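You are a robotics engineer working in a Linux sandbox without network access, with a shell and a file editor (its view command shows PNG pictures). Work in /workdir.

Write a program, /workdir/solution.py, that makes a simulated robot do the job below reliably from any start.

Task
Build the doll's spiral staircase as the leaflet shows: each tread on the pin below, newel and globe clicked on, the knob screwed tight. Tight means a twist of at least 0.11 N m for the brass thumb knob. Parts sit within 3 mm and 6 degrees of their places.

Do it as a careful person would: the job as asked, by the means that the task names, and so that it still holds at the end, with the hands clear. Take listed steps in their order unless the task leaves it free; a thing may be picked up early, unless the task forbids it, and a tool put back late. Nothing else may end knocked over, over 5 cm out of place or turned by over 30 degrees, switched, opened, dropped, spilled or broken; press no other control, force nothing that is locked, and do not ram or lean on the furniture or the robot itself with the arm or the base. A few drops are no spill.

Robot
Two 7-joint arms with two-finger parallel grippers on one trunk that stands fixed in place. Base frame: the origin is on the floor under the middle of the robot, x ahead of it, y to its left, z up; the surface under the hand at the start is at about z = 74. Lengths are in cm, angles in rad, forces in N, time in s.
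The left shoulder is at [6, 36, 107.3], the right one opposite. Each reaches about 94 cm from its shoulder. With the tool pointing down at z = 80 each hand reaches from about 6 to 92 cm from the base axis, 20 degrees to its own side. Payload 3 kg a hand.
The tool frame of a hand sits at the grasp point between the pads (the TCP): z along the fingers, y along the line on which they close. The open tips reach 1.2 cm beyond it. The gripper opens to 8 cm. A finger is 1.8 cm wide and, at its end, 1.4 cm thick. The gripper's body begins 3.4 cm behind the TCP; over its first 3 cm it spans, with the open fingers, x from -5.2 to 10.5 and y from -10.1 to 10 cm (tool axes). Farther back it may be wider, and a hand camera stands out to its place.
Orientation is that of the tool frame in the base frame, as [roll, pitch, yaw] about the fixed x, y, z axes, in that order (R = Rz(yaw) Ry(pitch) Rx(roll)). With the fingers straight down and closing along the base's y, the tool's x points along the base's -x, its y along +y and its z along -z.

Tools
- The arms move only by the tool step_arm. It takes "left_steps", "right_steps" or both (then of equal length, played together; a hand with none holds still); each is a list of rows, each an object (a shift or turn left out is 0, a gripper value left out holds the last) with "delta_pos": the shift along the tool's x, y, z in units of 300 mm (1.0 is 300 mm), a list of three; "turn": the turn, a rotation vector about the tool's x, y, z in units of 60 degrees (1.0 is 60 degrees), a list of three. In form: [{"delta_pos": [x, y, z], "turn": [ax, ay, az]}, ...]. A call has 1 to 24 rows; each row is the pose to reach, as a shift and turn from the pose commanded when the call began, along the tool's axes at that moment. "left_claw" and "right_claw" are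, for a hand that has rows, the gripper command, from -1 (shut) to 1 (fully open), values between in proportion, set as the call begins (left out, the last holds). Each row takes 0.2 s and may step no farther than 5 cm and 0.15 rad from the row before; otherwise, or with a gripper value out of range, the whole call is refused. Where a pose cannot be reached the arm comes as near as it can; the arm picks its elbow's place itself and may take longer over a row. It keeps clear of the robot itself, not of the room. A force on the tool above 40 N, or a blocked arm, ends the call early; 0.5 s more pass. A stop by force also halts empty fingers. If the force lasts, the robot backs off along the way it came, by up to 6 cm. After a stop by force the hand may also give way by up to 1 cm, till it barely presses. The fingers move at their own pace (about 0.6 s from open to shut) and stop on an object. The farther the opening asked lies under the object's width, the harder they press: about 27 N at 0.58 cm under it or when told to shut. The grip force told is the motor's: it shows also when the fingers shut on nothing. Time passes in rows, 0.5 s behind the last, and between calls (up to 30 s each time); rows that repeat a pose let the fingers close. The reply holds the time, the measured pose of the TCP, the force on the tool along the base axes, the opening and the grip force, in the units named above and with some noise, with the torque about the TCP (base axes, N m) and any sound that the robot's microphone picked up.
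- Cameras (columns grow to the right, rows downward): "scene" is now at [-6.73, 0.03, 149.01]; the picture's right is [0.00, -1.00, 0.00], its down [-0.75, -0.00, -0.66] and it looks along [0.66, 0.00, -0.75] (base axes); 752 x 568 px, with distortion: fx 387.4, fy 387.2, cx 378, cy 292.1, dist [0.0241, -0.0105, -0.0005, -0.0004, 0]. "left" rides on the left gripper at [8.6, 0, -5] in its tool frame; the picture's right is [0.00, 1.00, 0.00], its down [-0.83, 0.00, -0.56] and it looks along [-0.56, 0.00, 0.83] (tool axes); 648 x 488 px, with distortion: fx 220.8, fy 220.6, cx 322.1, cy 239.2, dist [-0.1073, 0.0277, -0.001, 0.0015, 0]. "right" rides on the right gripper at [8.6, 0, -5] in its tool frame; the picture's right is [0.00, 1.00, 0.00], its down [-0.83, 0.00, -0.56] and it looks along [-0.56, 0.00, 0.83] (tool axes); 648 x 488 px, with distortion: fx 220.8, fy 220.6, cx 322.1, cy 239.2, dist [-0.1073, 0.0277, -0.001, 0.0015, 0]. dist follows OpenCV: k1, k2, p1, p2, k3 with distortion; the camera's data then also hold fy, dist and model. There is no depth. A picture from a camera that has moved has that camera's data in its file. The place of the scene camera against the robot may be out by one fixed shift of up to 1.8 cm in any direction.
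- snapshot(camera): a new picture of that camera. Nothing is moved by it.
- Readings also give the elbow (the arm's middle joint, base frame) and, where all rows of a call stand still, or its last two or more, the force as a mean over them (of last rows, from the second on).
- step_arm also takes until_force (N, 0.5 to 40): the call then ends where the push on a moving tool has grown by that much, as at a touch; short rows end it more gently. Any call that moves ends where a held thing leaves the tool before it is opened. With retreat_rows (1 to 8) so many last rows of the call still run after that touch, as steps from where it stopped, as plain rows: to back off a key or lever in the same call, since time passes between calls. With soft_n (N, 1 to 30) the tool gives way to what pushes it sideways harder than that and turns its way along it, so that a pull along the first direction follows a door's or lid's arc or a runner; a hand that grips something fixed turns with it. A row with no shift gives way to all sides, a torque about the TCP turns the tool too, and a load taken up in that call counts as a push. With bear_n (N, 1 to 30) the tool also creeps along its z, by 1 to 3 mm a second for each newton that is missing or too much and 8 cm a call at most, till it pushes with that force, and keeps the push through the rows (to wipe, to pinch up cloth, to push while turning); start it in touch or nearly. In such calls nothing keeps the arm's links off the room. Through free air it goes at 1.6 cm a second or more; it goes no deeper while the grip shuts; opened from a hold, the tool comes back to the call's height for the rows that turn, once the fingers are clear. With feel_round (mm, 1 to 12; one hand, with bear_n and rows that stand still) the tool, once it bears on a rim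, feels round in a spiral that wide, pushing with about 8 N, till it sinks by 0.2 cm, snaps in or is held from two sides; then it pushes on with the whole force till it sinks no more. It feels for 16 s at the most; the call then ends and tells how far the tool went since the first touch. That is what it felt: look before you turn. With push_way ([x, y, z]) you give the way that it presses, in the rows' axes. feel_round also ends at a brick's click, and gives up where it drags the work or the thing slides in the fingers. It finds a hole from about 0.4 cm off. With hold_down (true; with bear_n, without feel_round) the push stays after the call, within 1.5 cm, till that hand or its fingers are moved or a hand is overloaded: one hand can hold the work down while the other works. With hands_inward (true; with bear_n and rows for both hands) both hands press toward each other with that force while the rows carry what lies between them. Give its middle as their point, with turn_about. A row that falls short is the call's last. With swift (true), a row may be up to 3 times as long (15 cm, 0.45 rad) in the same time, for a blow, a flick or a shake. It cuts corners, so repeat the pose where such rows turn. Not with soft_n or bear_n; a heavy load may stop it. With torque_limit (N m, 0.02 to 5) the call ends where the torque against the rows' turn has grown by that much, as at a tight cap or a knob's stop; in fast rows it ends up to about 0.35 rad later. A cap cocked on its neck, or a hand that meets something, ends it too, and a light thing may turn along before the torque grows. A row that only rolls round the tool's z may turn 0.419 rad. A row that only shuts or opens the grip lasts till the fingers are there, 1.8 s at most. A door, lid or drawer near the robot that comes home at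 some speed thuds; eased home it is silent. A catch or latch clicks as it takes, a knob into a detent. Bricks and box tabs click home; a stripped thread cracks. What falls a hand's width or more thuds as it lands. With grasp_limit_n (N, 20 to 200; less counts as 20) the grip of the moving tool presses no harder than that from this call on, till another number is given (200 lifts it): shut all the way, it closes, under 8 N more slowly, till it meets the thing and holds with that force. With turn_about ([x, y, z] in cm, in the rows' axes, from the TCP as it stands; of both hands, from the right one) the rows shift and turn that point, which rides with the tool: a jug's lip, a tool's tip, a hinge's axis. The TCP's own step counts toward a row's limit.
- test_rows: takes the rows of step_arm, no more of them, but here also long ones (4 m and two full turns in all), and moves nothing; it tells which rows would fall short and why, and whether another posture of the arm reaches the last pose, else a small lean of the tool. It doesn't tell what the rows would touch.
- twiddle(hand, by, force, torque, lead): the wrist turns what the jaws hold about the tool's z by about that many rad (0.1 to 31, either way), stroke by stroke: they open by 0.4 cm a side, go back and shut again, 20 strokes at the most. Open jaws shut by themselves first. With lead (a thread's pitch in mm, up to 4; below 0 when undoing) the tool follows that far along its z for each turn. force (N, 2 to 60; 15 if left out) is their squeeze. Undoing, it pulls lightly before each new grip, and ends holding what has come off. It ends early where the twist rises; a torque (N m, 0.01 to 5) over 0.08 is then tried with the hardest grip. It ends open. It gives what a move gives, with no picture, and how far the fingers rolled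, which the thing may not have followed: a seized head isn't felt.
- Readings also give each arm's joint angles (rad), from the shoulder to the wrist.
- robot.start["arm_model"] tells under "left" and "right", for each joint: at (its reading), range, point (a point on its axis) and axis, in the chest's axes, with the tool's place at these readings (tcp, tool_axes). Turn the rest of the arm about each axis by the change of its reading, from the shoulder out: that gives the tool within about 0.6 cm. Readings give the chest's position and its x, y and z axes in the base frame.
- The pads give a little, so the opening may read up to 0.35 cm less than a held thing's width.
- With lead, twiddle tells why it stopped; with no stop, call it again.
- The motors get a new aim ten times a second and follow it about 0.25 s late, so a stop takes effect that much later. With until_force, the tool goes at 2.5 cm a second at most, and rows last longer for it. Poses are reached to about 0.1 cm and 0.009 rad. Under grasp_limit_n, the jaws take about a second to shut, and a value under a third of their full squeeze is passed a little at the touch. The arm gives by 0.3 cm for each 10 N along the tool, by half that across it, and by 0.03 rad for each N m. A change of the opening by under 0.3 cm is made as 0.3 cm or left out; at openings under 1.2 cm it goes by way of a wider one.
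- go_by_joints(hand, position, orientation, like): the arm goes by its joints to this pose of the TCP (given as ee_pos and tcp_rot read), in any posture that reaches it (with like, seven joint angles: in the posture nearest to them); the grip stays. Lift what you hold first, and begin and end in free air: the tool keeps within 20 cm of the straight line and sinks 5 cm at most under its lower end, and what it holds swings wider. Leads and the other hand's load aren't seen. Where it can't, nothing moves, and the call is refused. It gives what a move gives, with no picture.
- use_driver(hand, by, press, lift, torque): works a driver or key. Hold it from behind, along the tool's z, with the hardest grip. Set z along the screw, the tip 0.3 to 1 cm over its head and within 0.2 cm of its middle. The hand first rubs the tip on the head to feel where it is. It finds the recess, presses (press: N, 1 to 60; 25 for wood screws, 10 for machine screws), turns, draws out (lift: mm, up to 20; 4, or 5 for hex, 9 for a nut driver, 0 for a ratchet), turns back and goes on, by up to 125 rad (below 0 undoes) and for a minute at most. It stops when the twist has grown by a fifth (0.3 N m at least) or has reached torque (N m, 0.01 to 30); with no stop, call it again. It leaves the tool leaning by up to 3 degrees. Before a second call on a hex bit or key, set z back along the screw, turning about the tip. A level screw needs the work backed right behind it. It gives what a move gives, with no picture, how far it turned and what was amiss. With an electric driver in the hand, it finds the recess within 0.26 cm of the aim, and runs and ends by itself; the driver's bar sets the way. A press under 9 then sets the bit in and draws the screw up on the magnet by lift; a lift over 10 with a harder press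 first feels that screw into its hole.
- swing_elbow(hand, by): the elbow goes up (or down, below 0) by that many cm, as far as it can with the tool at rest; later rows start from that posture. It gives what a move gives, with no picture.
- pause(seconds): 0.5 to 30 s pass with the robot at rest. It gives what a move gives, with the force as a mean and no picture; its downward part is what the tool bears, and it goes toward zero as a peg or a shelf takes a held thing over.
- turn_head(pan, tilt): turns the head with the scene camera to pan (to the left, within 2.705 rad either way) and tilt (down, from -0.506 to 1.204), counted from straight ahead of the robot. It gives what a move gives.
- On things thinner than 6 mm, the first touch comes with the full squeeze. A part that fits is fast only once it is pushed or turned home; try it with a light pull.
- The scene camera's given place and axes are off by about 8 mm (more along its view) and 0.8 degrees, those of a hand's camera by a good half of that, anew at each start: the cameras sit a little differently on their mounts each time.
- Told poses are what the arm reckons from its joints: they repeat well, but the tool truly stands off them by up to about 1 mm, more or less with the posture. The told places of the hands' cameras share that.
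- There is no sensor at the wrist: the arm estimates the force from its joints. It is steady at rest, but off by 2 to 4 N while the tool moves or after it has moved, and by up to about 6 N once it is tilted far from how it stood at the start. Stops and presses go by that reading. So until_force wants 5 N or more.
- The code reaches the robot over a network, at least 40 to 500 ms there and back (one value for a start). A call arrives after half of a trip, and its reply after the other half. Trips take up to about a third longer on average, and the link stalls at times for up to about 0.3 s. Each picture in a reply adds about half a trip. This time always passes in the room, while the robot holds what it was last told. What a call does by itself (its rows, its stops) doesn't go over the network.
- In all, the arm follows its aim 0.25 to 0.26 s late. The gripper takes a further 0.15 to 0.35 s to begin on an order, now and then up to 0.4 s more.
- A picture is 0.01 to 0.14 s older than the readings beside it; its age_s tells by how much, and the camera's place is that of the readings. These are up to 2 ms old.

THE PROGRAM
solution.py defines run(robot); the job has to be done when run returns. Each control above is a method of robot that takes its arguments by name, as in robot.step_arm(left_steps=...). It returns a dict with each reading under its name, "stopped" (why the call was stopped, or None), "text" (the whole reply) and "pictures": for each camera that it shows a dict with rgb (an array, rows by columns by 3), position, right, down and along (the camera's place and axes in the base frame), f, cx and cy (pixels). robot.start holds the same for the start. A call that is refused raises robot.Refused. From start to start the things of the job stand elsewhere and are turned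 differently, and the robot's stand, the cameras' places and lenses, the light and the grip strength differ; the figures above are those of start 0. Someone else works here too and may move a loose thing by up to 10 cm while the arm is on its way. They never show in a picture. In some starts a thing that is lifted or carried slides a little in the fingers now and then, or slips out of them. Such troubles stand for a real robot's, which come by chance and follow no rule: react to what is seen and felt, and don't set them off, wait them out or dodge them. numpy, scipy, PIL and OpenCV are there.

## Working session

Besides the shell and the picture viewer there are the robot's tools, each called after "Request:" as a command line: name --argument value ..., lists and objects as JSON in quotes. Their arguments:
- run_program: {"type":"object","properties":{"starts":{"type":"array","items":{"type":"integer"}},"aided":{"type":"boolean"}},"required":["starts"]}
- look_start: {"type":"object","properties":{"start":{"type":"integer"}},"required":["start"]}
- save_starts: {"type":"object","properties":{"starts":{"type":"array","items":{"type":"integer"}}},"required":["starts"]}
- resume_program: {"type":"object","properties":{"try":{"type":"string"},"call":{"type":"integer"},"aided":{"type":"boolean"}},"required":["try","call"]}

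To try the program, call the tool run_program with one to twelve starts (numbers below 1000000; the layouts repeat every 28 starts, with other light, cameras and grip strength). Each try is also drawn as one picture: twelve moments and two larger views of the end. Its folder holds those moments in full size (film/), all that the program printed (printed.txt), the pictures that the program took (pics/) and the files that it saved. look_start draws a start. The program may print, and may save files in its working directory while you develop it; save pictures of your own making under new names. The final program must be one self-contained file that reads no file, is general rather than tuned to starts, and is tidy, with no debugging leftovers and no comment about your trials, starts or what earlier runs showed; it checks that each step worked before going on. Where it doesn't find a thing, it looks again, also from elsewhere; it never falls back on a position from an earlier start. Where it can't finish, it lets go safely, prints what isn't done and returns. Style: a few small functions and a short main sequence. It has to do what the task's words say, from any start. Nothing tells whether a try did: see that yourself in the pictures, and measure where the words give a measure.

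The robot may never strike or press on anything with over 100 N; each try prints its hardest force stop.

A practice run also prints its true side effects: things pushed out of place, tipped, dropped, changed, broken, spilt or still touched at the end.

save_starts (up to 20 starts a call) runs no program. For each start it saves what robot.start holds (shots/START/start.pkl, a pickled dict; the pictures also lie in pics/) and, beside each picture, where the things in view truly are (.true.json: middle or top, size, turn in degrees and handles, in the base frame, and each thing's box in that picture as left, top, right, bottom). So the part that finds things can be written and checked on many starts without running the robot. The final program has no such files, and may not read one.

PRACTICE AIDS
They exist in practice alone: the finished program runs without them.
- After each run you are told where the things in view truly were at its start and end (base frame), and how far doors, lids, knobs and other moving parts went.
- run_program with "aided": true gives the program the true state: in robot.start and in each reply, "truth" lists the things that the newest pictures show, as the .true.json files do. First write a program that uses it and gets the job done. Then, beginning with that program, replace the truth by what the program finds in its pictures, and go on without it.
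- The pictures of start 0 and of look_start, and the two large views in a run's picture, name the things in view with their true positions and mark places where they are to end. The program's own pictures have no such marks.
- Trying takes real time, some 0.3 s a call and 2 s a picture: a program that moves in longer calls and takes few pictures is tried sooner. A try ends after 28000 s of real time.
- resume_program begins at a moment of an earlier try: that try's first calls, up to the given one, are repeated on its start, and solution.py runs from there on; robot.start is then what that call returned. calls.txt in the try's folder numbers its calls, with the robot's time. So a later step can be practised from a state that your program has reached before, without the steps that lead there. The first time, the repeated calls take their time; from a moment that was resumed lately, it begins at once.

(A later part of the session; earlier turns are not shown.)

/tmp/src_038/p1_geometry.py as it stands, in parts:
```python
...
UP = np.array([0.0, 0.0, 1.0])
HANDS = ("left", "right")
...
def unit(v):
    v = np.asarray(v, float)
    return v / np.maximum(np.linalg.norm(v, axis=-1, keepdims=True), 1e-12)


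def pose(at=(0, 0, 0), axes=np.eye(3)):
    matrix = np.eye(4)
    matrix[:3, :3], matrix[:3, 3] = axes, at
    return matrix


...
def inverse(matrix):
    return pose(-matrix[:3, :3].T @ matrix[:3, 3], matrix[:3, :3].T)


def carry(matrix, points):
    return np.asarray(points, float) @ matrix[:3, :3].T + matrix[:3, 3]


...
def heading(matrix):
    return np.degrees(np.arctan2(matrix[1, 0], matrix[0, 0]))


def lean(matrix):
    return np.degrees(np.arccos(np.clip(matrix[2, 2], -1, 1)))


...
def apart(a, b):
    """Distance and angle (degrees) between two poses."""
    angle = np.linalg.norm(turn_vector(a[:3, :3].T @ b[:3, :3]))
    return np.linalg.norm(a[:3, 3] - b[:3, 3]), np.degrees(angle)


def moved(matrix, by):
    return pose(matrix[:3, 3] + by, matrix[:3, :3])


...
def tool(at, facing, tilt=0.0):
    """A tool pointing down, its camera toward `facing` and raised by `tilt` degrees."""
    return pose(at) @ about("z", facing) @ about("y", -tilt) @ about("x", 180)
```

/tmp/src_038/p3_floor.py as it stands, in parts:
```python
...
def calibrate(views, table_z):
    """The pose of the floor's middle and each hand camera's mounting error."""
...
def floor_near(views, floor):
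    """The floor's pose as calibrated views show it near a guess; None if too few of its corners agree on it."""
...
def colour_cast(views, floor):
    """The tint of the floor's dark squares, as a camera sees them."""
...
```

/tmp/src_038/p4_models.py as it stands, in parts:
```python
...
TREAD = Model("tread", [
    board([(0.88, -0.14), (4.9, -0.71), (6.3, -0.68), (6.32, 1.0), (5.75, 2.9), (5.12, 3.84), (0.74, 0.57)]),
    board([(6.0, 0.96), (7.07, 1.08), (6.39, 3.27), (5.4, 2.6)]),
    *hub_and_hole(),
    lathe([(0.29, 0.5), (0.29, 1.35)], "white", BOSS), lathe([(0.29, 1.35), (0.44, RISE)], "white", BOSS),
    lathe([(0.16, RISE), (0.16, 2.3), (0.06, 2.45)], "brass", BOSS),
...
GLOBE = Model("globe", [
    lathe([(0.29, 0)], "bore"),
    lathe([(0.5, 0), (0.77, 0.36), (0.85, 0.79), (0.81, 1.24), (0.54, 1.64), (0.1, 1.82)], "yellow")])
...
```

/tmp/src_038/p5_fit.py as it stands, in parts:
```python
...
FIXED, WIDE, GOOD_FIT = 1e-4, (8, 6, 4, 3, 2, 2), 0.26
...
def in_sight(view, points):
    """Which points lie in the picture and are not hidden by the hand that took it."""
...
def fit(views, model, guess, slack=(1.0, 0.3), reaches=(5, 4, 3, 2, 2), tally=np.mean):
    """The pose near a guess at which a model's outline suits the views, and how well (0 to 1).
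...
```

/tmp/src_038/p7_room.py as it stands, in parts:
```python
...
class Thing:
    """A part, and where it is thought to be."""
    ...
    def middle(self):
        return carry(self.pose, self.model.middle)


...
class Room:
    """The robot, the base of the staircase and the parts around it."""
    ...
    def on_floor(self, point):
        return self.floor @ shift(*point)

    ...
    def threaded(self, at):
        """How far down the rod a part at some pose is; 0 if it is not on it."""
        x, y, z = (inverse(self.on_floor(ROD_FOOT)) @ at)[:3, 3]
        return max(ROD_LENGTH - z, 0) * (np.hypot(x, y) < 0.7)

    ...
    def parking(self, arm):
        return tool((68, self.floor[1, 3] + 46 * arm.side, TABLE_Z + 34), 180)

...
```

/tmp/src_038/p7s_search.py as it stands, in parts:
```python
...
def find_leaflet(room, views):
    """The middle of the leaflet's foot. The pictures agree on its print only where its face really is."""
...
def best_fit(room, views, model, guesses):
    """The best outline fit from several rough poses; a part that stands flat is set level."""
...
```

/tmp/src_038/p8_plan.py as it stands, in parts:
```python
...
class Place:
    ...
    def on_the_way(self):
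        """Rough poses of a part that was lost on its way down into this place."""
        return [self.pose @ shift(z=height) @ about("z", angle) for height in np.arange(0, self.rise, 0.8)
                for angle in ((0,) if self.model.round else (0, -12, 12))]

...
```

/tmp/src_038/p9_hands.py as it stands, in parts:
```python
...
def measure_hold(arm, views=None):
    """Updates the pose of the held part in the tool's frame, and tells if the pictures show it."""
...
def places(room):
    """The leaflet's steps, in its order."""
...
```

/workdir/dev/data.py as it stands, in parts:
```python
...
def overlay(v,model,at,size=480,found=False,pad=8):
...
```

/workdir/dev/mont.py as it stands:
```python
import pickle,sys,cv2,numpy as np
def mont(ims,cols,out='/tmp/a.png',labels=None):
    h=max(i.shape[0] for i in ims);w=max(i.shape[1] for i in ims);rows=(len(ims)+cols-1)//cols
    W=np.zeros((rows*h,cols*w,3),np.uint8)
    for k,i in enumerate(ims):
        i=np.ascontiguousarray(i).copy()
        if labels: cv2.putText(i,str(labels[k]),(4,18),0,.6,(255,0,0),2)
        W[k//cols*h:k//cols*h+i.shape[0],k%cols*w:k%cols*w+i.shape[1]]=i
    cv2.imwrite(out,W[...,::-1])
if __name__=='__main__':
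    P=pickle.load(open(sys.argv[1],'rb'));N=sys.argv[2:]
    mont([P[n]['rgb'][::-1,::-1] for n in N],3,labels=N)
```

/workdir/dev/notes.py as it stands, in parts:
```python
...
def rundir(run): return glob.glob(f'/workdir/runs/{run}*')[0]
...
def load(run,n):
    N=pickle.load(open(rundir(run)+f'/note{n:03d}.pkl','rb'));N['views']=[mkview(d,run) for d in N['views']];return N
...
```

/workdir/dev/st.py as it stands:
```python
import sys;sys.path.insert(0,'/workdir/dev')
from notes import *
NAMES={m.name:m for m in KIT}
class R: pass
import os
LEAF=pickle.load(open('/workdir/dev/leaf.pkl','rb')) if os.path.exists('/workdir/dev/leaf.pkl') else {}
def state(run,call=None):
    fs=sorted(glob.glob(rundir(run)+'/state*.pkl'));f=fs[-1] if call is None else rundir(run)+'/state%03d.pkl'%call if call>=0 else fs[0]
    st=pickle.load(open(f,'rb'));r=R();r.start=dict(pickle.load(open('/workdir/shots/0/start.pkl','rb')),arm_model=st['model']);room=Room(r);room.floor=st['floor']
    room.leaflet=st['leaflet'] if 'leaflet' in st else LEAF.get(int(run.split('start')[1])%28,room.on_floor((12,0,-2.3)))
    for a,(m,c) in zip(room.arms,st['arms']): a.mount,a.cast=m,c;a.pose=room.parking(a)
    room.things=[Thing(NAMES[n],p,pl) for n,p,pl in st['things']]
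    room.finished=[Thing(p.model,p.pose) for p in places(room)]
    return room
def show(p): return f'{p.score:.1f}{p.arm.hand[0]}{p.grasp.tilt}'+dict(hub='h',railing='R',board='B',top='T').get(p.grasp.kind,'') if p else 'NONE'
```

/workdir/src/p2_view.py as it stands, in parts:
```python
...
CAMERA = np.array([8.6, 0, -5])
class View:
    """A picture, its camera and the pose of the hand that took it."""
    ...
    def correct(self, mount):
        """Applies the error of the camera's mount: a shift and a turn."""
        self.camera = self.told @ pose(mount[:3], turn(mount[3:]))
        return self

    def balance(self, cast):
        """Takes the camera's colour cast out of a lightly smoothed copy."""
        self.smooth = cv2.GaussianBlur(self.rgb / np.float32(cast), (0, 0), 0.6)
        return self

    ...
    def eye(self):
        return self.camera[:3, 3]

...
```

View /workdir/runs/038_start142/film.png

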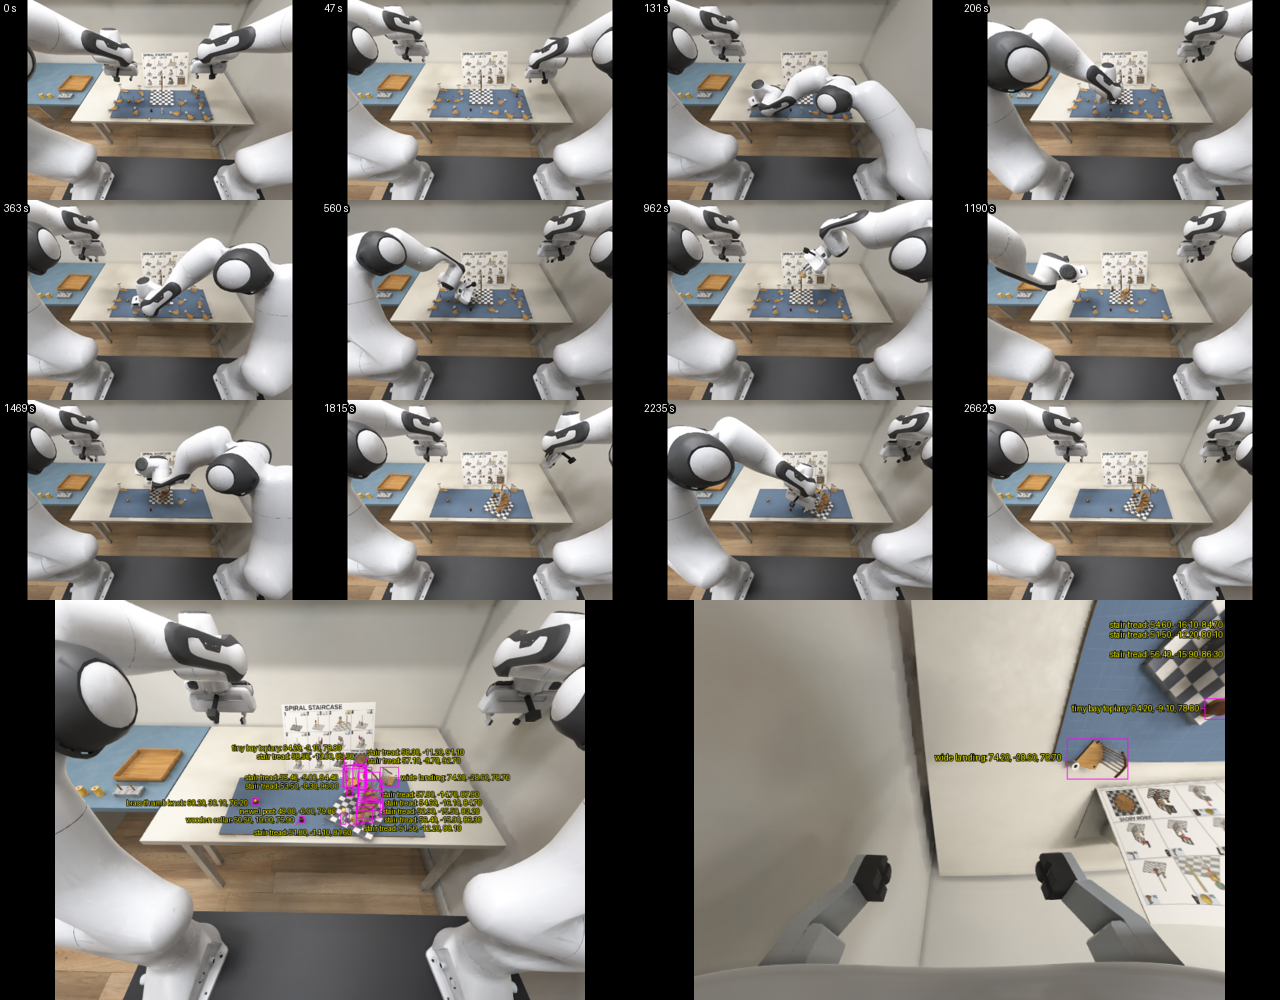

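View /workdir/runs/038_start146/film.png

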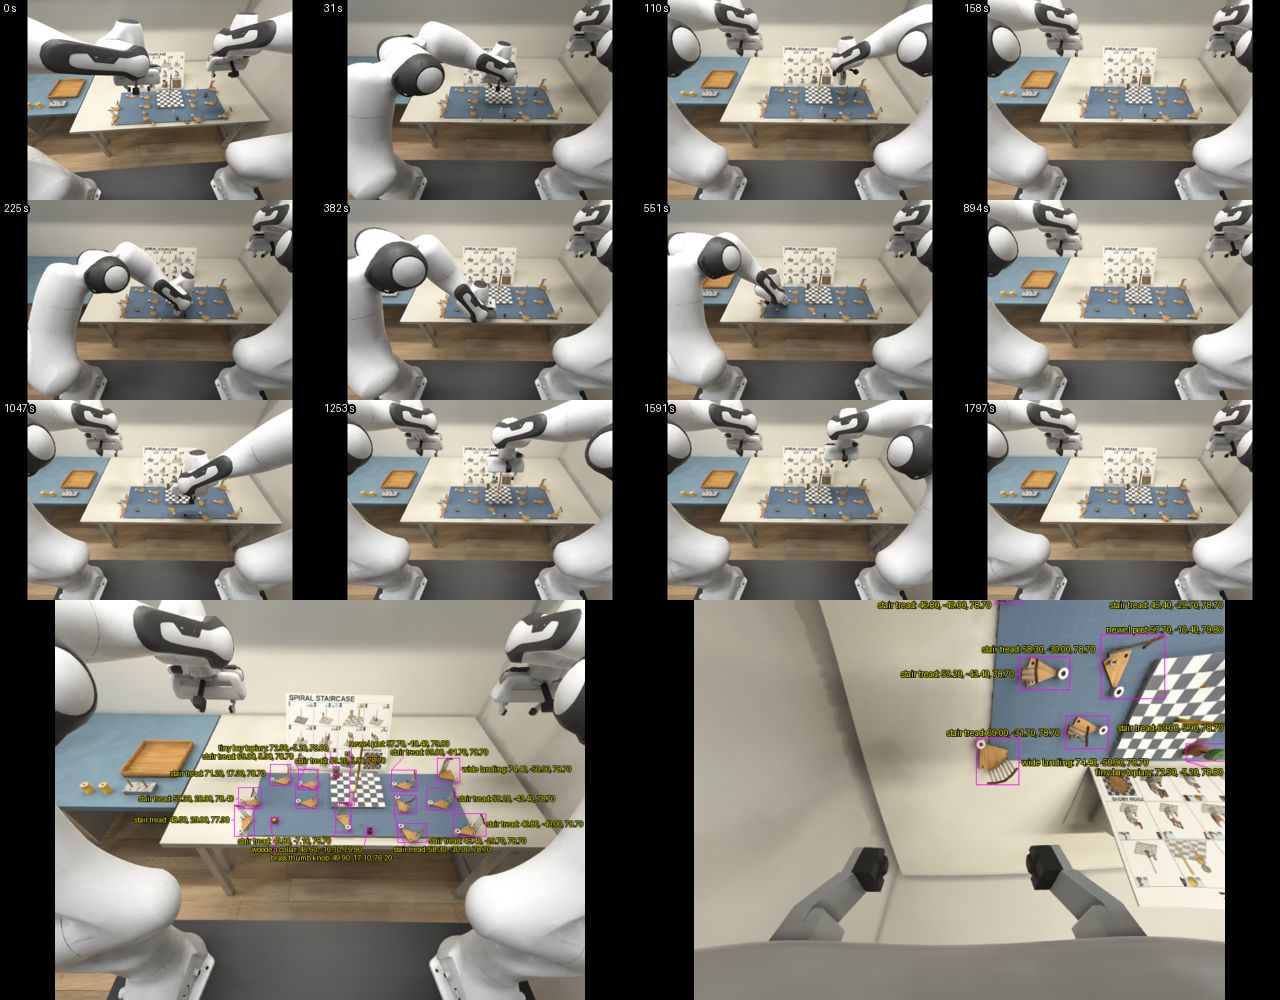

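```bash
cd /workdir; ls runs/038_start142 runs/038_start142/film; ls runs/038_start142/pics | wc -l;  cat runs/038_start142/pics/010_left.json; sed -n 1,400p runs/038_start142/calls.txt | awk '{printf "%s:%s:%s ", $1,int($2),substr($4,1,4)}'
```

```text
runs/038_start142:
calls.txt
film
film.png
pics
printed.txt
solution.py

runs/038_start142/film:
00_0s.png
01_47s.png
02_131s.png
03_206s.png
04_363s.png
05_560s.png
06_962s.png
07_1190s.png
08_1469s.png
09_1815s.png
10_2235s.png
11_2662s.png
862
{"position": [40.67, 37.97, 100.43], "right": [-0.0006, 1.0, 0.0005], "down": [0.8264, 0.0003, 0.5631], "along": [0.5631, 0.0008, -0.8265], "f": 220.8, "cx": 322.1, "cy": 239.2, "fy": 220.6, "dist": [-0.1073, 0.0277, -0.001, 0.0015, 0], "model": "radial", "age_s": 0.047}1:3:step 2:6:step 3:7:turn 4:7:snap 5:9:step 6:10:step 7:12:step 8:12:snap 9:14:step 10:15:snap 11:17:step 12:17:snap 13:19:step 14:19:snap 15:22:step 16:22:snap 17:24:step 18:24:snap 19:26:step 20:26:snap 21:29:step 22:29:snap 23:33:step 24:33:snap 25:36:step 26:36:snap 27:40:step 28:41:step 29:44:step 30:44:snap 31:46:step 32:47:snap 33:49:step 34:49:snap 35:51:step 36:51:snap 37:54:step 38:54:snap 39:56:step 40:56:snap 41:58:step 42:58:snap 43:61:step 44:61:snap 45:65:step 46:65:snap 47:68:step 48:68:snap 49:99:step 50:101:step 51:104:step 52:104:snap 53:109:step 54:111:step 55:111:snap 56:112:step 57:113:go_b 58:115:step 59:115:snap 60:118:step 61:119:step 62:122:step 63:127:step 64:130:step 65:130:snap 66:135:step 67:136:step 68:138:step 69:138:snap 70:140:step 71:141:snap 72:145:step 73:147:go_b 74:150:go_b 75:152:go_b 76:154:step 77:155:step 78:158:step 79:159:snap 80:164:step 81:164:snap 82:166:step 83:166:snap 84:169:step 85:171:step 86:173:step 87:178:step 88:178:snap 89:180:step 90:180:snap 91:182:step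 92:184:step 93:185:step 94:186:snap 95:188:step 96:188:snap 97:190:step 98:192:step 99:192:snap 100:194:step 101:196:step 102:196:snap 103:198:step 104:198:snap 105:200:step 106:205:step 107:208:step 108:208:snap 109:213:step 110:213:snap 111:215:step 112:215:snap 113:218:step 114:219:step 115:221:step 116:225:step 117:225:snap 118:229:step 119:229:snap 120:231:step 121:232:step 122:234:step 123:235:snap 124:237:step 125:237:snap 126:239:step 127:241:step 128:241:snap 129:243:step 130:243:snap 131:245:step 132:248:step 133:248:snap 134:251:step 135:253:step 136:255:step 137:257:step 138:257:snap 139:260:step 140:260:snap 141:295:step 142:296:step 143:298:step 144:300:go_b 145:302:go_b 146:304:go_b 147:306:step 148:306:snap 149:308:step 150:311:go_b 151:313:go_b 152:315:go_b 153:317:go_b 154:319:step 155:319:snap 156:324:step 157:324:snap 158:326:step 159:328:go_b 160:330:go_b 161:331:step 162:332:snap 163:363:step 164:367:step 165:367:snap 166:372:step 167:372:snap 168:376:step 169:377:snap 170:378:step 171:381:go_b 172:383:go_b 173:385:go_b 174:387:go_b 175:389:step 176:389:snap 177:392:step 178:393:snap 179:397:step 180:399:step 181:401:step 182:406:step 183:406:snap 184:410:step 185:411:step 186:413:step 187:414:snap 188:416:step 189:416:snap 190:422:step 191:423:step 192:426:go_b 193:428:go_b 194:429:step 195:429:snap 196:431:step 197:431:snap 198:434:step 199:435:step 200:438:step 201:439:step 202:442:go_b 203:445:go_b 204:447:step 205:447:snap 206:451:step 207:453:step 208:455:step 209:455:snap 210:457:step 211:457:snap 212:461:step 213:464:step 214:464:snap 215:466:step 216:466:snap 217:469:step 218:470:step 219:473:step 220:474:step 221:477:go_b 222:479:go_b 223:480:step 224:481:snap 225:485:step 226:487:step 227:489:step 228:489:snap 229:492:step 230:492:snap 231:500:step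 232:503:step 233:504:step 234:510:step 235:512:step 236:513:snap 237:514:step 238:517:go_b 239:519:go_b 240:521:go_b 241:524:go_b 242:525:step 243:525:snap 244:530:step 245:530:snap 246:532:step 247:534:go_b 248:536:go_b 249:537:step 250:537:snap 251:540:step 252:540:snap 253:545:step 254:546:step 255:549:step 256:554:step 257:559:step 258:560:snap 259:561:step 260:561:snap 261:563:step 262:565:step 263:567:step 264:567:snap 265:569:step 266:569:snap 267:571:step 268:573:step 269:573:snap 270:575:step 271:577:step 272:577:snap 273:580:step 274:580:snap 275:581:step 276:582:step 277:583:step 278:588:step 279:588:snap 280:591:step 281:591:snap 282:593:step 283:593:snap 284:595:step 285:595:snap 286:598:step 287:598:snap 288:600:step 289:600:snap 290:602:step 291:603:snap 292:605:step 293:605:snap 294:609:step 295:609:snap 296:612:step 297:612:snap 298:617:step 299:618:step 300:621:step 301:621:snap 302:623:step 303:623:snap 304:626:step 305:626:snap 306:628:step 307:628:snap 308:630:step 309:630:snap 310:633:step 311:633:snap 312:635:step 313:635:snap 314:638:step 315:638:snap 316:642:step 317:642:snap 318:644:step 319:645:snap 320:679:step 321:680:step 322:683:step 323:684:snap 324:686:step 325:686:snap 326:688:step 327:689:snap 328:692:step 329:692:snap 330:695:step 331:695:snap 332:698:step 333:698:snap 334:702:step 335:702:snap 336:705:step 337:705:snap 338:709:step 339:710:step 340:713:step 341:713:snap 342:715:step 343:715:snap 344:718:step 345:718:snap 346:722:step 347:722:snap 348:725:step 349:725:snap 350:727:step 351:727:snap 352:731:step 353:731:snap 354:734:step 355:734:snap 356:765:step 357:766:step 358:770:step 359:771:step 360:773:step 361:774:snap 362:776:step 363:776:snap 364:778:step 365:778:snap 366:781:step 367:781:snap 368:783:step 369:783:snap 370:785:step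 371:786:snap 372:788:step 373:788:snap 374:790:step 375:790:snap 376:794:step 377:795:snap 378:796:step 379:798:go_b 380:799:step 381:799:snap 382:804:step 383:805:step 384:808:step 385:808:snap 386:810:step 387:810:snap 388:812:step 389:812:snap 390:815:step 391:815:snap 392:817:step 393:817:snap 394:820:step 395:820:snap 396:822:step 397:822:snap 398:824:step 399:824:snap 400:828:step 
```

```bash
cd /workdir; cat > dev/pv.py <<'E'
"""montage of raw pictures: pv.py RUN c0 c1 [step] ; crop option -c"""
import sys;sys.path.insert(0,'/workdir/dev')
import glob,cv2,numpy as np
from mont import mont
def picmap(run):
    d=glob.glob(f'/workdir/runs/{run}*')[0]
    P=sorted((f for f in glob.glob(d+'/pics/*.png') if '/000_' not in f),key=lambda f:int(f.split('/')[-1].split('_')[0]))
    C=[int(l.split()[0]) for l in open(d+'/calls.txt') if 'snapshot' in l]
    return dict(zip(C[::-1],P[::-1]))
if __name__=='__main__':
    a=[x for x in sys.argv[1:] if x[0]!='-'];M=picmap(a[0]);cs=[c for c in sorted(M) if int(a[1])<=c<=int(a[2])][::int(a[3]) if len(a)>3 else 1]
    ims=[cv2.imread(M[c])[::-1,::-1,::-1] for c in cs]
    if '-c' in sys.argv: ims=[cv2.resize(i[90:310,214:434],(300,300),interpolation=cv2.INTER_CUBIC) for i in ims];n=6
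    else: ims=[cv2.resize(i[70:],(432,279),interpolation=cv2.INTER_AREA) for i in ims];n=4
    mont([np.ascontiguousarray(i) for i in ims],n,labels=[f'{c} {M[c].split("_")[-1][0]}' for c in cs]);print(cs)
E
awk '{printf "%s:%s:%s ", $1,int($2),substr($4,1,4)}' runs/038_start146/calls.txt | cut -c700-4500; echo; sed -n 400,900p runs/038_start142/calls.txt | awk '$2>1300 && $2<1760 {printf "%s:%s:%s ", $1,int($2),substr($4,1,4)}'
```

```text
37:snap 65:140:step 66:141:step 67:144:step 68:144:snap 69:146:step 70:149:step 71:149:snap 72:152:step 73:152:snap 74:155:step 75:158:go_b 76:159:step 77:161:step 78:166:step 79:168:step 80:168:snap 81:173:step 82:173:snap 83:176:step 84:177:snap 85:181:step 86:183:step 87:185:step 88:191:step 89:194:step 90:194:snap 91:198:step 92:200:step 93:202:step 94:202:snap 95:205:step 96:205:snap 97:208:step 98:213:step 99:213:snap 100:218:step 101:218:snap 102:220:step 103:220:snap 104:223:step 105:225:step 106:227:step 107:233:step 108:235:step 109:235:snap 110:239:step 111:239:snap 112:241:step 113:243:step 114:246:step 115:247:snap 116:249:step 117:252:step 118:254:step 119:256:step 120:256:snap 121:260:step 122:260:snap 123:266:step 124:268:step 125:273:step 126:275:step 127:275:snap 128:277:step 129:277:snap 130:280:step 131:282:step 132:285:step 133:290:step 134:296:step 135:296:snap 136:300:step 137:301:step 138:304:step 139:304:snap 140:307:step 141:307:snap 142:343:step 143:347:step 144:349:step 145:354:step 146:354:snap 147:359:step 148:359:snap 149:361:step 150:364:go_b 151:366:go_b 152:369:go_b 153:371:go_b 154:373:step 155:373:snap 156:377:step 157:378:snap 158:381:step 159:381:snap 160:387:step 161:388:step 162:391:step 163:396:step 164:401:step 165:401:snap 166:405:step 167:406:step 168:408:step 169:408:snap 170:411:step 171:411:snap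 172:443:step 173:445:step 174:445:snap 175:451:step 176:452:step 177:453:snap 178:454:step 179:457:go_b 180:459:go_b 181:462:go_b 182:465:go_b 183:466:step 184:466:snap 185:471:step 186:472:snap 187:475:step 188:475:snap 189:481:step 190:482:step 191:485:step 192:487:step 193:489:go_b 194:492:go_b 195:493:step 196:494:snap 197:498:step 198:499:step 199:502:step 200:502:snap 201:505:step 202:505:snap 203:508:step 204:512:step 205:513:snap 206:514:step 207:517:go_b 208:519:go_b 209:521:go_b 210:524:go_b 211:525:step 212:526:snap 213:530:step 214:530:snap 215:536:step 216:537:step 217:538:snap 218:541:step 219:543:go_b 220:545:step 221:545:snap 222:550:step 223:552:step 224:554:step 225:560:step 226:564:step 227:564:snap 228:566:step 229:567:snap 230:569:step 231:570:step 232:573:step 233:574:snap 234:575:step 235:577:step 236:578:snap 237:580:step 238:581:snap 239:582:step 240:583:step 241:585:step 242:590:step 243:594:step 244:594:snap 245:597:step 246:597:snap 247:599:step 248:600:snap 249:602:step 250:603:snap 251:605:step 252:605:snap 253:608:step 254:608:snap 255:611:step 256:611:snap 257:614:step 258:614:snap 259:618:step 260:619:snap 261:621:step 262:622:snap 263:626:step 264:628:step 265:631:step 266:632:snap 267:634:step 268:634:snap 269:637:step 270:637:snap 271:640:step 272:640:snap 273:642:step 274:642:snap 275:645:step 276:646:snap 277:648:step 278:648:snap 279:651:step 280:651:snap 281:655:step 282:656:snap 283:658:step 284:659:snap 285:693:step 286:694:step 287:698:step 288:698:snap 289:701:step 290:701:snap 291:704:step 292:704:snap 293:708:step 294:708:snap 295:712:step 296:712:snap 297:715:step 298:715:snap 299:719:step 300:719:snap 301:722:step 302:723:snap 303:727:step 304:728:step 305:731:step 306:731:snap 307:734:step 308:734:snap 309:737:step 310:737:snap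 311:741:step 312:741:snap 313:744:step 314:745:snap 315:747:step 316:748:snap 317:751:step 318:752:snap 319:755:step 320:755:snap 321:786:step 322:787:step 323:791:step 324:792:step 325:795:step 326:796:snap 327:798:step 328:798:snap 329:801:step 330:801:snap 331:804:step 332:804:snap 333:806:step 334:806:snap 335:809:step 336:810:snap 337:812:step 338:812:snap 339:815:step 340:815:snap 341:819:step 342:820:snap 343:822:step 344:822:snap 345:827:step 346:828:step 347:831:step 348:832:snap 349:834:step 350:834:snap 351:837:step 352:837:snap 353:840:step 354:840:snap 355:842:step 356:843:snap 357:845:step 358:846:snap 359:84

615:1301:step 616:1301:snap 617:1303:step 618:1304:step 619:1306:step 620:1306:snap 621:1309:step 622:1309:snap 623:1311:step 624:1313:step 625:1314:snap 626:1315:step 627:1315:snap 628:1318:step 629:1319:step 630:1322:step 631:1325:step 632:1325:snap 633:1328:step 634:1328:snap 635:1332:step 636:1334:step 637:1338:step 638:1338:snap 639:1344:step 640:1346:step 641:1349:step 642:1349:snap 643:1351:step 644:1352:step 645:1354:step 646:1354:snap 647:1357:step 648:1357:snap 649:1363:step 650:1365:step 651:1366:step 652:1371:step 653:1374:step 654:1374:snap 655:1376:step 656:1376:snap 657:1379:step 658:1380:step 659:1382:step 660:1387:step 661:1387:snap 662:1391:step 663:1391:snap 664:1394:step 665:1395:step 666:1400:step 667:1400:snap 668:1406:step 669:1407:step 670:1410:step 671:1410:snap 672:1412:step 673:1413:step 674:1415:step 675:1415:snap 676:1418:step 677:1418:snap 678:1419:step 679:1421:step 680:1423:go_b 681:1425:go_b 682:1427:step 683:1428:snap 684:1429:step 685:1429:snap 686:1432:step 687:1433:step 688:1436:step 689:1439:step 690:1442:go_b 691:1445:go_b 692:1446:step 693:1446:snap 694:1449:step 695:1449:snap 696:1453:step 697:1454:step 698:1458:step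 699:1459:snap 700:1464:step 701:1466:step 702:1467:snap 703:1469:step 704:1469:snap 705:1471:step 706:1474:step 707:1474:snap 708:1476:step 709:1477:step 710:1479:step 711:1479:snap 712:1482:step 713:1482:snap 714:1488:step 715:1491:step 716:1492:step 717:1497:step 718:1503:step 719:1504:step 720:1504:snap 721:1506:step 722:1506:snap 723:1509:step 724:1510:step 725:1513:step 726:1518:step 727:1519:step 728:1520:snap 729:1523:step 730:1523:snap 731:1527:step 732:1528:step 733:1532:step 734:1533:snap 735:1537:step 736:1540:step 737:1540:snap 738:1542:step 739:1542:snap 740:1545:step 741:1546:step 742:1547:snap 743:1549:step 744:1549:snap 745:1551:step 746:1554:step 747:1554:snap 748:1556:step 749:1556:snap 750:1558:step 751:1561:step 752:1561:snap 753:1563:step 754:1563:snap 755:1565:step 756:1568:step 757:1568:snap 758:1571:step 759:1571:snap 760:1573:step 761:1574:snap 762:1576:step 763:1576:snap 764:1577:step 765:1582:step 766:1586:step 767:1588:step 768:1590:step 769:1592:step 770:1592:snap 771:1594:step 772:1595:snap 773:1596:step 774:1597:step 775:1599:go_b 776:1601:go_b 777:1603:step 778:1603:snap 779:1605:step 780:1605:snap 781:1607:step 782:1607:snap 783:1610:step 784:1610:snap 785:1612:step 786:1612:snap 787:1615:step 788:1615:snap 789:1617:step 790:1617:snap 791:1622:step 792:1622:snap 793:1626:step 794:1628:step 795:1631:step 796:1631:snap 797:1633:step 798:1633:snap 799:1635:step 800:1635:snap 801:1639:step 802:1639:snap 803:1642:step 804:1642:snap 805:1644:step 806:1644:snap 807:1650:step 808:1651:step 809:1651:snap 810:1677:step 811:1678:step 812:1681:step 813:1681:snap 814:1683:step 815:1683:snap 816:1686:step 817:1686:snap 818:1691:step 819:1691:snap 820:1694:step 821:1694:snap 822:1697:step 823:1697:snap 824:1701:step 825:1701:snap 826:1705:step 827:1705:snap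 828:1709:step 829:1710:step 830:1714:step 831:1714:snap 832:1718:step 833:1718:snap 834:1721:step 835:1721:snap 836:1752:step 837:1755:go_b 838:1757:go_b 839:1758:step 840:1758:snap 
```

```bash
cd /workdir; python dev/pv.py 038_start146 200 252 -c; cp /tmp/a.png /tmp/a146.png; python dev/pv.py 038_start142 728 783;  cp /tmp/a.png /tmp/a142.png
```

```text
[200, 202, 205, 212, 214, 217, 221, 227, 229, 233, 236, 238, 244, 246, 248, 250, 252]
[728, 730, 734, 737, 739, 742, 744, 747, 749, 752, 754, 757, 759, 761, 763, 770, 772, 778, 780, 782]
```

View /tmp/a146.png

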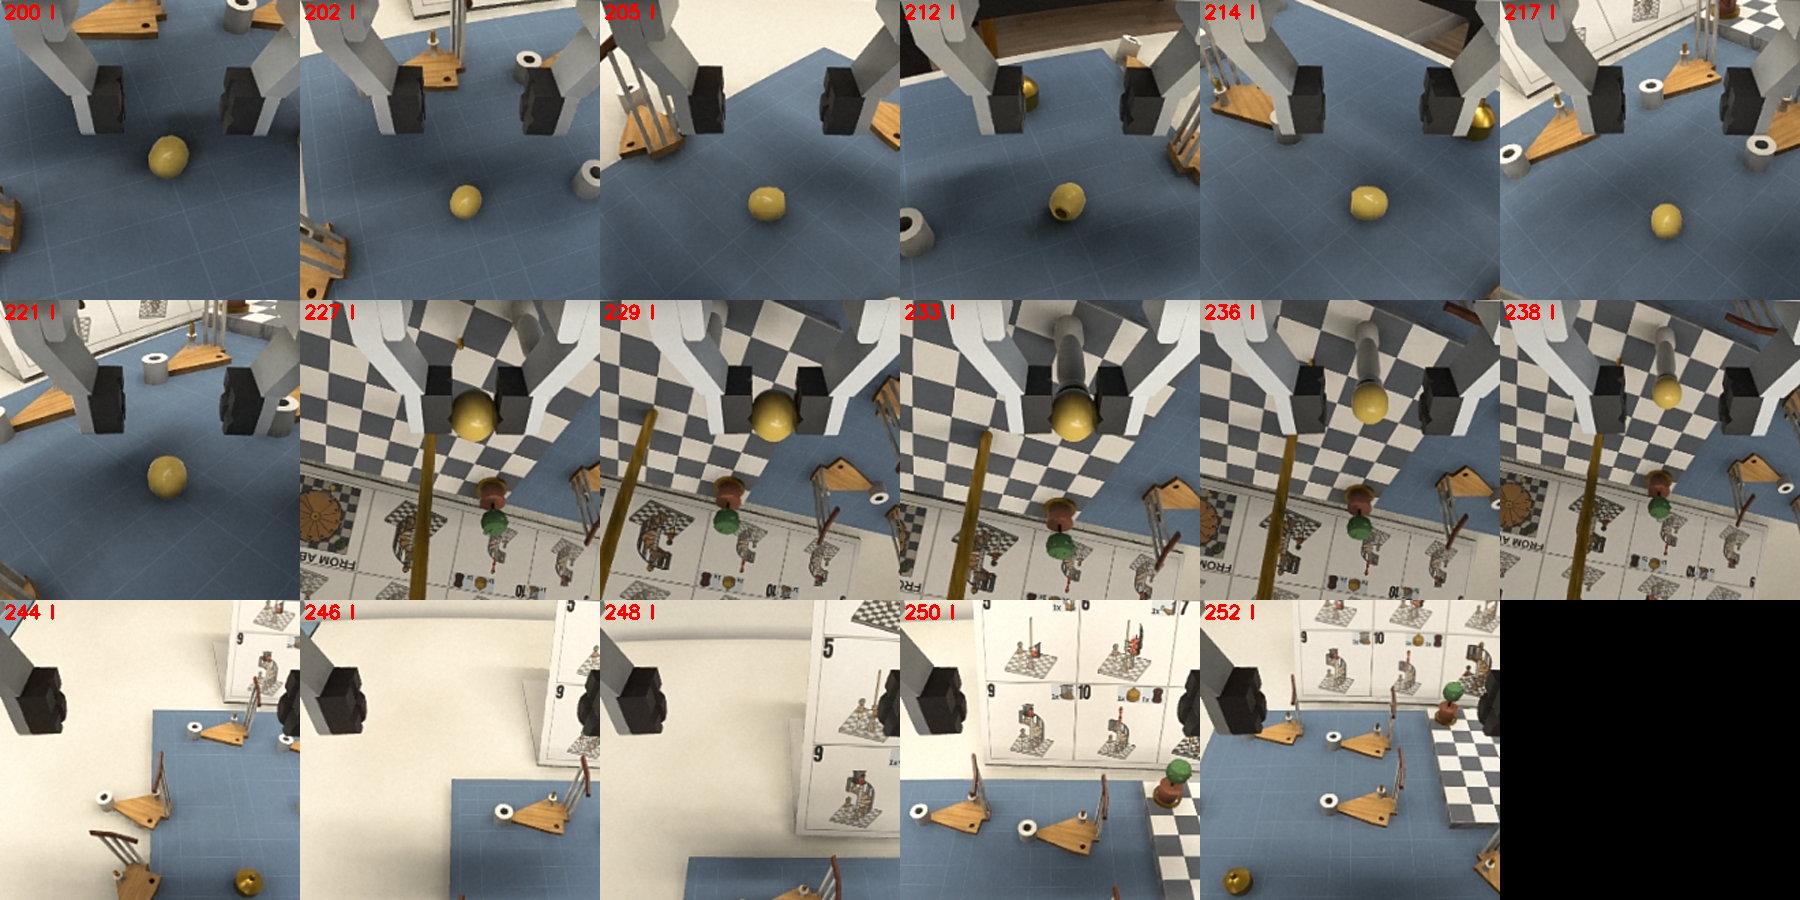

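View /tmp/a142.png

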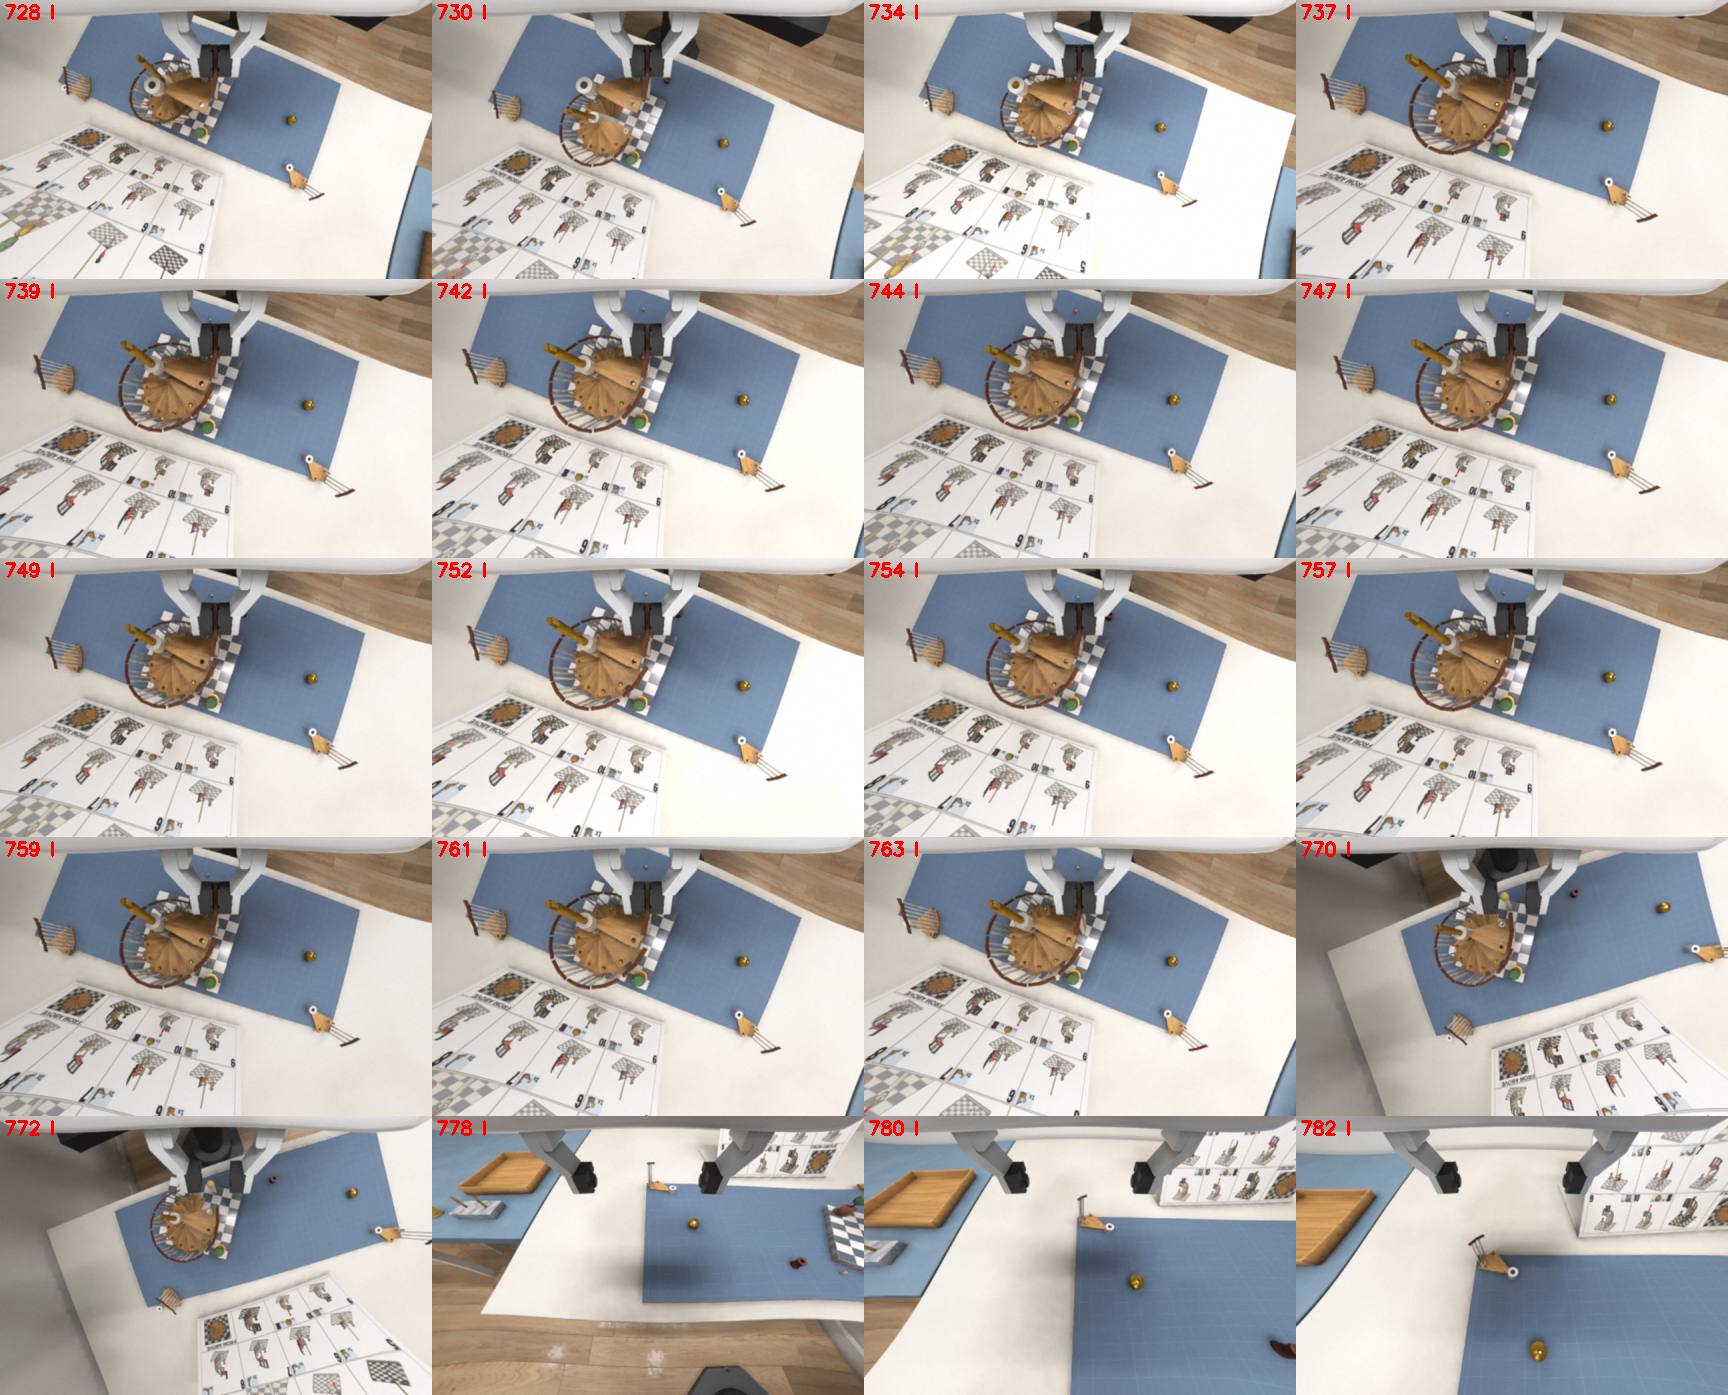

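```bash
cd /workdir; cat > dev/cl.py <<'E'
"""views and a room from a clean run's pictures alone"""
import sys;sys.path.insert(0,'/workdir/dev')
from st import *
S0=pickle.load(open('/workdir/shots/0/start.pkl','rb'))
def cam_in_tool():
    p=S0['pictures']['left'];R=Rotation.from_euler('xyz',S0['left_tcp_rot']).as_matrix()
    a=np.arcsin(-(R.T@np.array(p['along']))[0]);c,s=np.cos(a),np.sin(a)
    return pose(CAMERA,np.array([[0,1,0],[-c,0,-s],[-s,0,c]]).T)
CT=cam_in_tool()
def raw(run,c0,c1,opening=8.0):
    out=[]
    for c,f in sorted(picmap(run).items()):
        if c0<=c<=c1 and 'scene' not in f:
            p=json.load(open(f[:-4]+'.json'));p['rgb']=cv2.imread(f)[...,::-1];hand='left' if 'left' in f else 'right'
            u,_,vt=np.linalg.svd(np.c_[p['right'],p['down'],p['along']])
            v=View(p,hand,pose(p['position'],u@vt)@inverse(CT),opening).balance(np.ones(3));v.key=c;out.append(v)
    return out
def room_of(run):
    f=rundir(run)+'/room.pkl'
    if not os.path.exists(f):
        C=[(int(l.split()[0]),float(l.split()[1])) for l in open(rundir(run)+'/calls.txt')]
        end=next(a[0] for a,b in zip(C,C[1:]) if b[1]-a[1]>15)
        V=raw(run,0,end);floor,m=calibrate(V,74)
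        casts={h:colour_cast([v for v in V if v.hand==h],floor) for h in HANDS}
        for v in V: v.balance(casts[v.hand])
        r=R();r.start=S0;room=Room(r);room.floor=floor;room.__dict__['mat']=floor;room.leaflet=room.on_floor((11,0,-2.3))
        pickle.dump((floor,m,casts,find_leaflet(room,V)),open(f,'wb'))
    floor,m,casts,leaf=pickle.load(open(f,'rb'));r=R();r.start=S0;room=Room(r);room.floor=room.mat=floor;room.leaflet=leaf
    for a in room.arms: a.mount,a.cast=m[a.hand],casts[a.hand];a.pose=room.parking(a)
    return room
def views(run,room,c0,c1,opening=8.0):
    return [v.correct(room.arms[HANDS.index(v.hand)].mount).balance(room.arms[HANDS.index(v.hand)].cast) for v in raw(run,c0,c1,opening)]
def rpy(at): return np.r_[unit(np.cross(UP,at[:3,2]))[:2]*lean(at),heading(at)].round(1)
np.set_printoptions(precision=2,suppress=True,linewidth=200)
E
cat > /tmp/g146.py <<'E'
import sys;sys.path.insert(0,'/workdir/dev')
from cl import *
for run,c0,c1 in (('038_start146',244,284),('038_start142',278,319)):
    room=room_of(run);P=list(places(room));V=views(run,room,c0,c1)
    room.things=[Thing(p.model,p.pose,True) for p in P[:2]];pl=P[2]
    print(run,room.floor[:3,3],pl.pose[:3,3],len(V),pl.rise)
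    at,q=best_fit(room,V,GLOBE,pl.on_the_way());print('best',at[:3,3]-pl.pose[:3,3],rpy(at),q)
    t=Thing(GLOBE,at);print('shared',[np.mean(cKDTree(o.cloud).query(t.cloud)[0]<.45) for o in room.things])
    t=Thing(GLOBE,pl.pose);print('shared ideal',[np.mean(cKDTree(o.cloud).query(t.cloud)[0]<.45) for o in room.things])
    mid=carry(pl.pose,GLOBE.middle[None]);vs=sorted([v for v in V if in_sight(v,mid)[0]],key=lambda v:np.linalg.norm(v.eye-mid))[:7]
    a2,q2=fit(vs,GLOBE,pl.pose,((.2,.2,.5),FIXED));print('plain',a2[:3,3]-pl.pose[:3,3],q2)
E
cat > /tmp/t142.py <<'E'
import sys;sys.path.insert(0,'/workdir/dev')
from cl import *
run='038_start142';room=room_of(run);arm=room.arms[0];V=views(run,room,728,763,0.35);P=list(places(room));pl=P[3+9]
print(pl.pose[:3,3],heading(pl.pose))
best=None
for g in pl.grasps:
    w=V[3].tool@inverse(g.pose);d=apart(w,moved(pl.pose,1*UP))
    if best is None or d[0]+d[1]/5<best[0]: best=(d[0]+d[1]/5,g)
g=best[1];print(g.tilt);arm.load=Thing(TREAD,np.eye(4));arm.held=inverse(g.pose)
ims=[];L=[]
for vs in [V[:2]]+[[v] for v in V[2:]]:
    before=vs[-1].tool@arm.held;ok=measure_hold(arm,vs);w=vs[-1].tool@arm.held;f=floor_near(vs,room.floor)
    print(vs[-1].key,ok,'cmd',(before-pl.pose)[:3,3],rpy(before),'seen',(w-pl.pose)[:3,3],rpy(w),'thr %.1f'%room.threaded(w),None if f is None else (f[:2,3]-room.floor[:2,3],round(heading(f),1)))
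    ims.append(overlay(vs[-1],TREAD,w,440,pad=14));L.append(str(vs[-1].key))
mont(ims[2:14],4,labels=L[2:14])
E
export OMP_NUM_THREADS=1; python /tmp/g146.py & (sleep 1; python /tmp/t142.py > /tmp/t142.out 2>&1); wait; cat /tmp/t142.out
```

```text
038_start146 [ 65.49 -13.1   76.47] [ 57.77 -10.5   82.77] 20 0.7000000000000002
best [-0.01 -0.05  0.14] [-2.2 -0.8 -1. ] 0.6519671021365461
shared [np.float64(0.0), np.float64(0.15384615384615385)]
shared ideal [np.float64(0.0), np.float64(0.34615384615384615)]
plain [-0.02 -0.02  0.15] 0.6467795202773559
038_start142 [65.45  1.94 76.46] [57.72  4.53 82.76] 20 0.7000000000000002
best [ 0.05 -0.02  0.13] [-1.5 -2.1 -1.4] 0.650265350730836
shared [np.float64(0.0), np.float64(0.19230769230769232)]
shared ideal [np.float64(0.0), np.float64(0.34615384615384615)]
plain [0.02 0.01 0.13] 0.6520492168216616
[66.25  1.94 90.86] 90.08796142252517
30
730 True cmd [-3.67  0.71  6.46] [-0.2 -0.1 90.3] seen [-3.51  0.72  6.49] [-1.3 -0.  92.6] thr 0.0 (array([-0.12, -0.08]), np.float64(0.2))
734 True cmd [-0.21 -0.01  6.03] [ 0.1  0.  90.2] seen [-0.2  -0.04  6.02] [-0.1 -0.2 90.3] thr 1.8 None
737 True cmd [-0.22 -0.06  0.02] [-0.3 -0.2 89.8] seen [-0.23 -0.1   1.19] [-2.   5.2 89.3] thr 6.7 None
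739 True cmd [-0.2  -0.11  2.38] [-1.9  5.3 89.3] seen [-0.2  -0.01  2.26] [-1.   5.3 89.4] thr 5.6 None
742 True cmd [-0.23  0.06  1.6 ] [-0.4  0.5 89.7] seen [-0.18  0.21  1.16] [ 1.2 -0.6 90.2] thr 6.7 None
744 True cmd [-0.1   0.03  1.9 ] [ 1.5 -0.5 90.3] seen [-0.27  0.    1.23] [ 2.  -2.2 90. ] thr 6.6 None
747 True cmd [-0.22  0.02  0.67] [-0.1 -0.2 88.5] seen [-0.21 -0.1   0.7 ] [-1.  -0.7 88.2] thr 7.1 None
749 True cmd [-0.19 -0.1   1.87] [-1.  -0.7 88.2] seen [-0.19 -0.11  1.85] [-1.  -0.7 88.2] thr 6.0 None
752 True cmd [-0.2  -0.07  0.56] [-0.2 -0.3 91.4] seen [-0.19 -0.1   0.58] [-0.5 -0.1 91.6] thr 7.3 None
754 True cmd [-0.18 -0.11  1.73] [-0.5  0.4 91.6] seen [-0.19 -0.11  1.71] [-0.4 -0.2 91.5] thr 6.1 None
757 True cmd [-0.26 -0.03  0.03] [-0.3  0.5 86.9] seen [-0.19 -0.03  0.22] [-0.5  1.2 87.4] thr 7.6 None
759 True cmd [-0.16 -0.05  1.34] [-0.4  1.2 87.4] seen [-0.19 -0.06  1.26] [-0.4  1.1 87.4] thr 6.6 None
761 True cmd [-0.09 -0.07  0.61] [ 0.6 -2.9 92.2] seen [-0.17 -0.13  0.49] [ 0.1 -2.7 91.6] thr 7.4 None
763 True cmd [-0.01  0.01  1.06] [ 0.6 -2.5 92.1] seen [-0.31  0.31  0.58] [ 3.6 -0.7 91.5] thr 7.3 None
```

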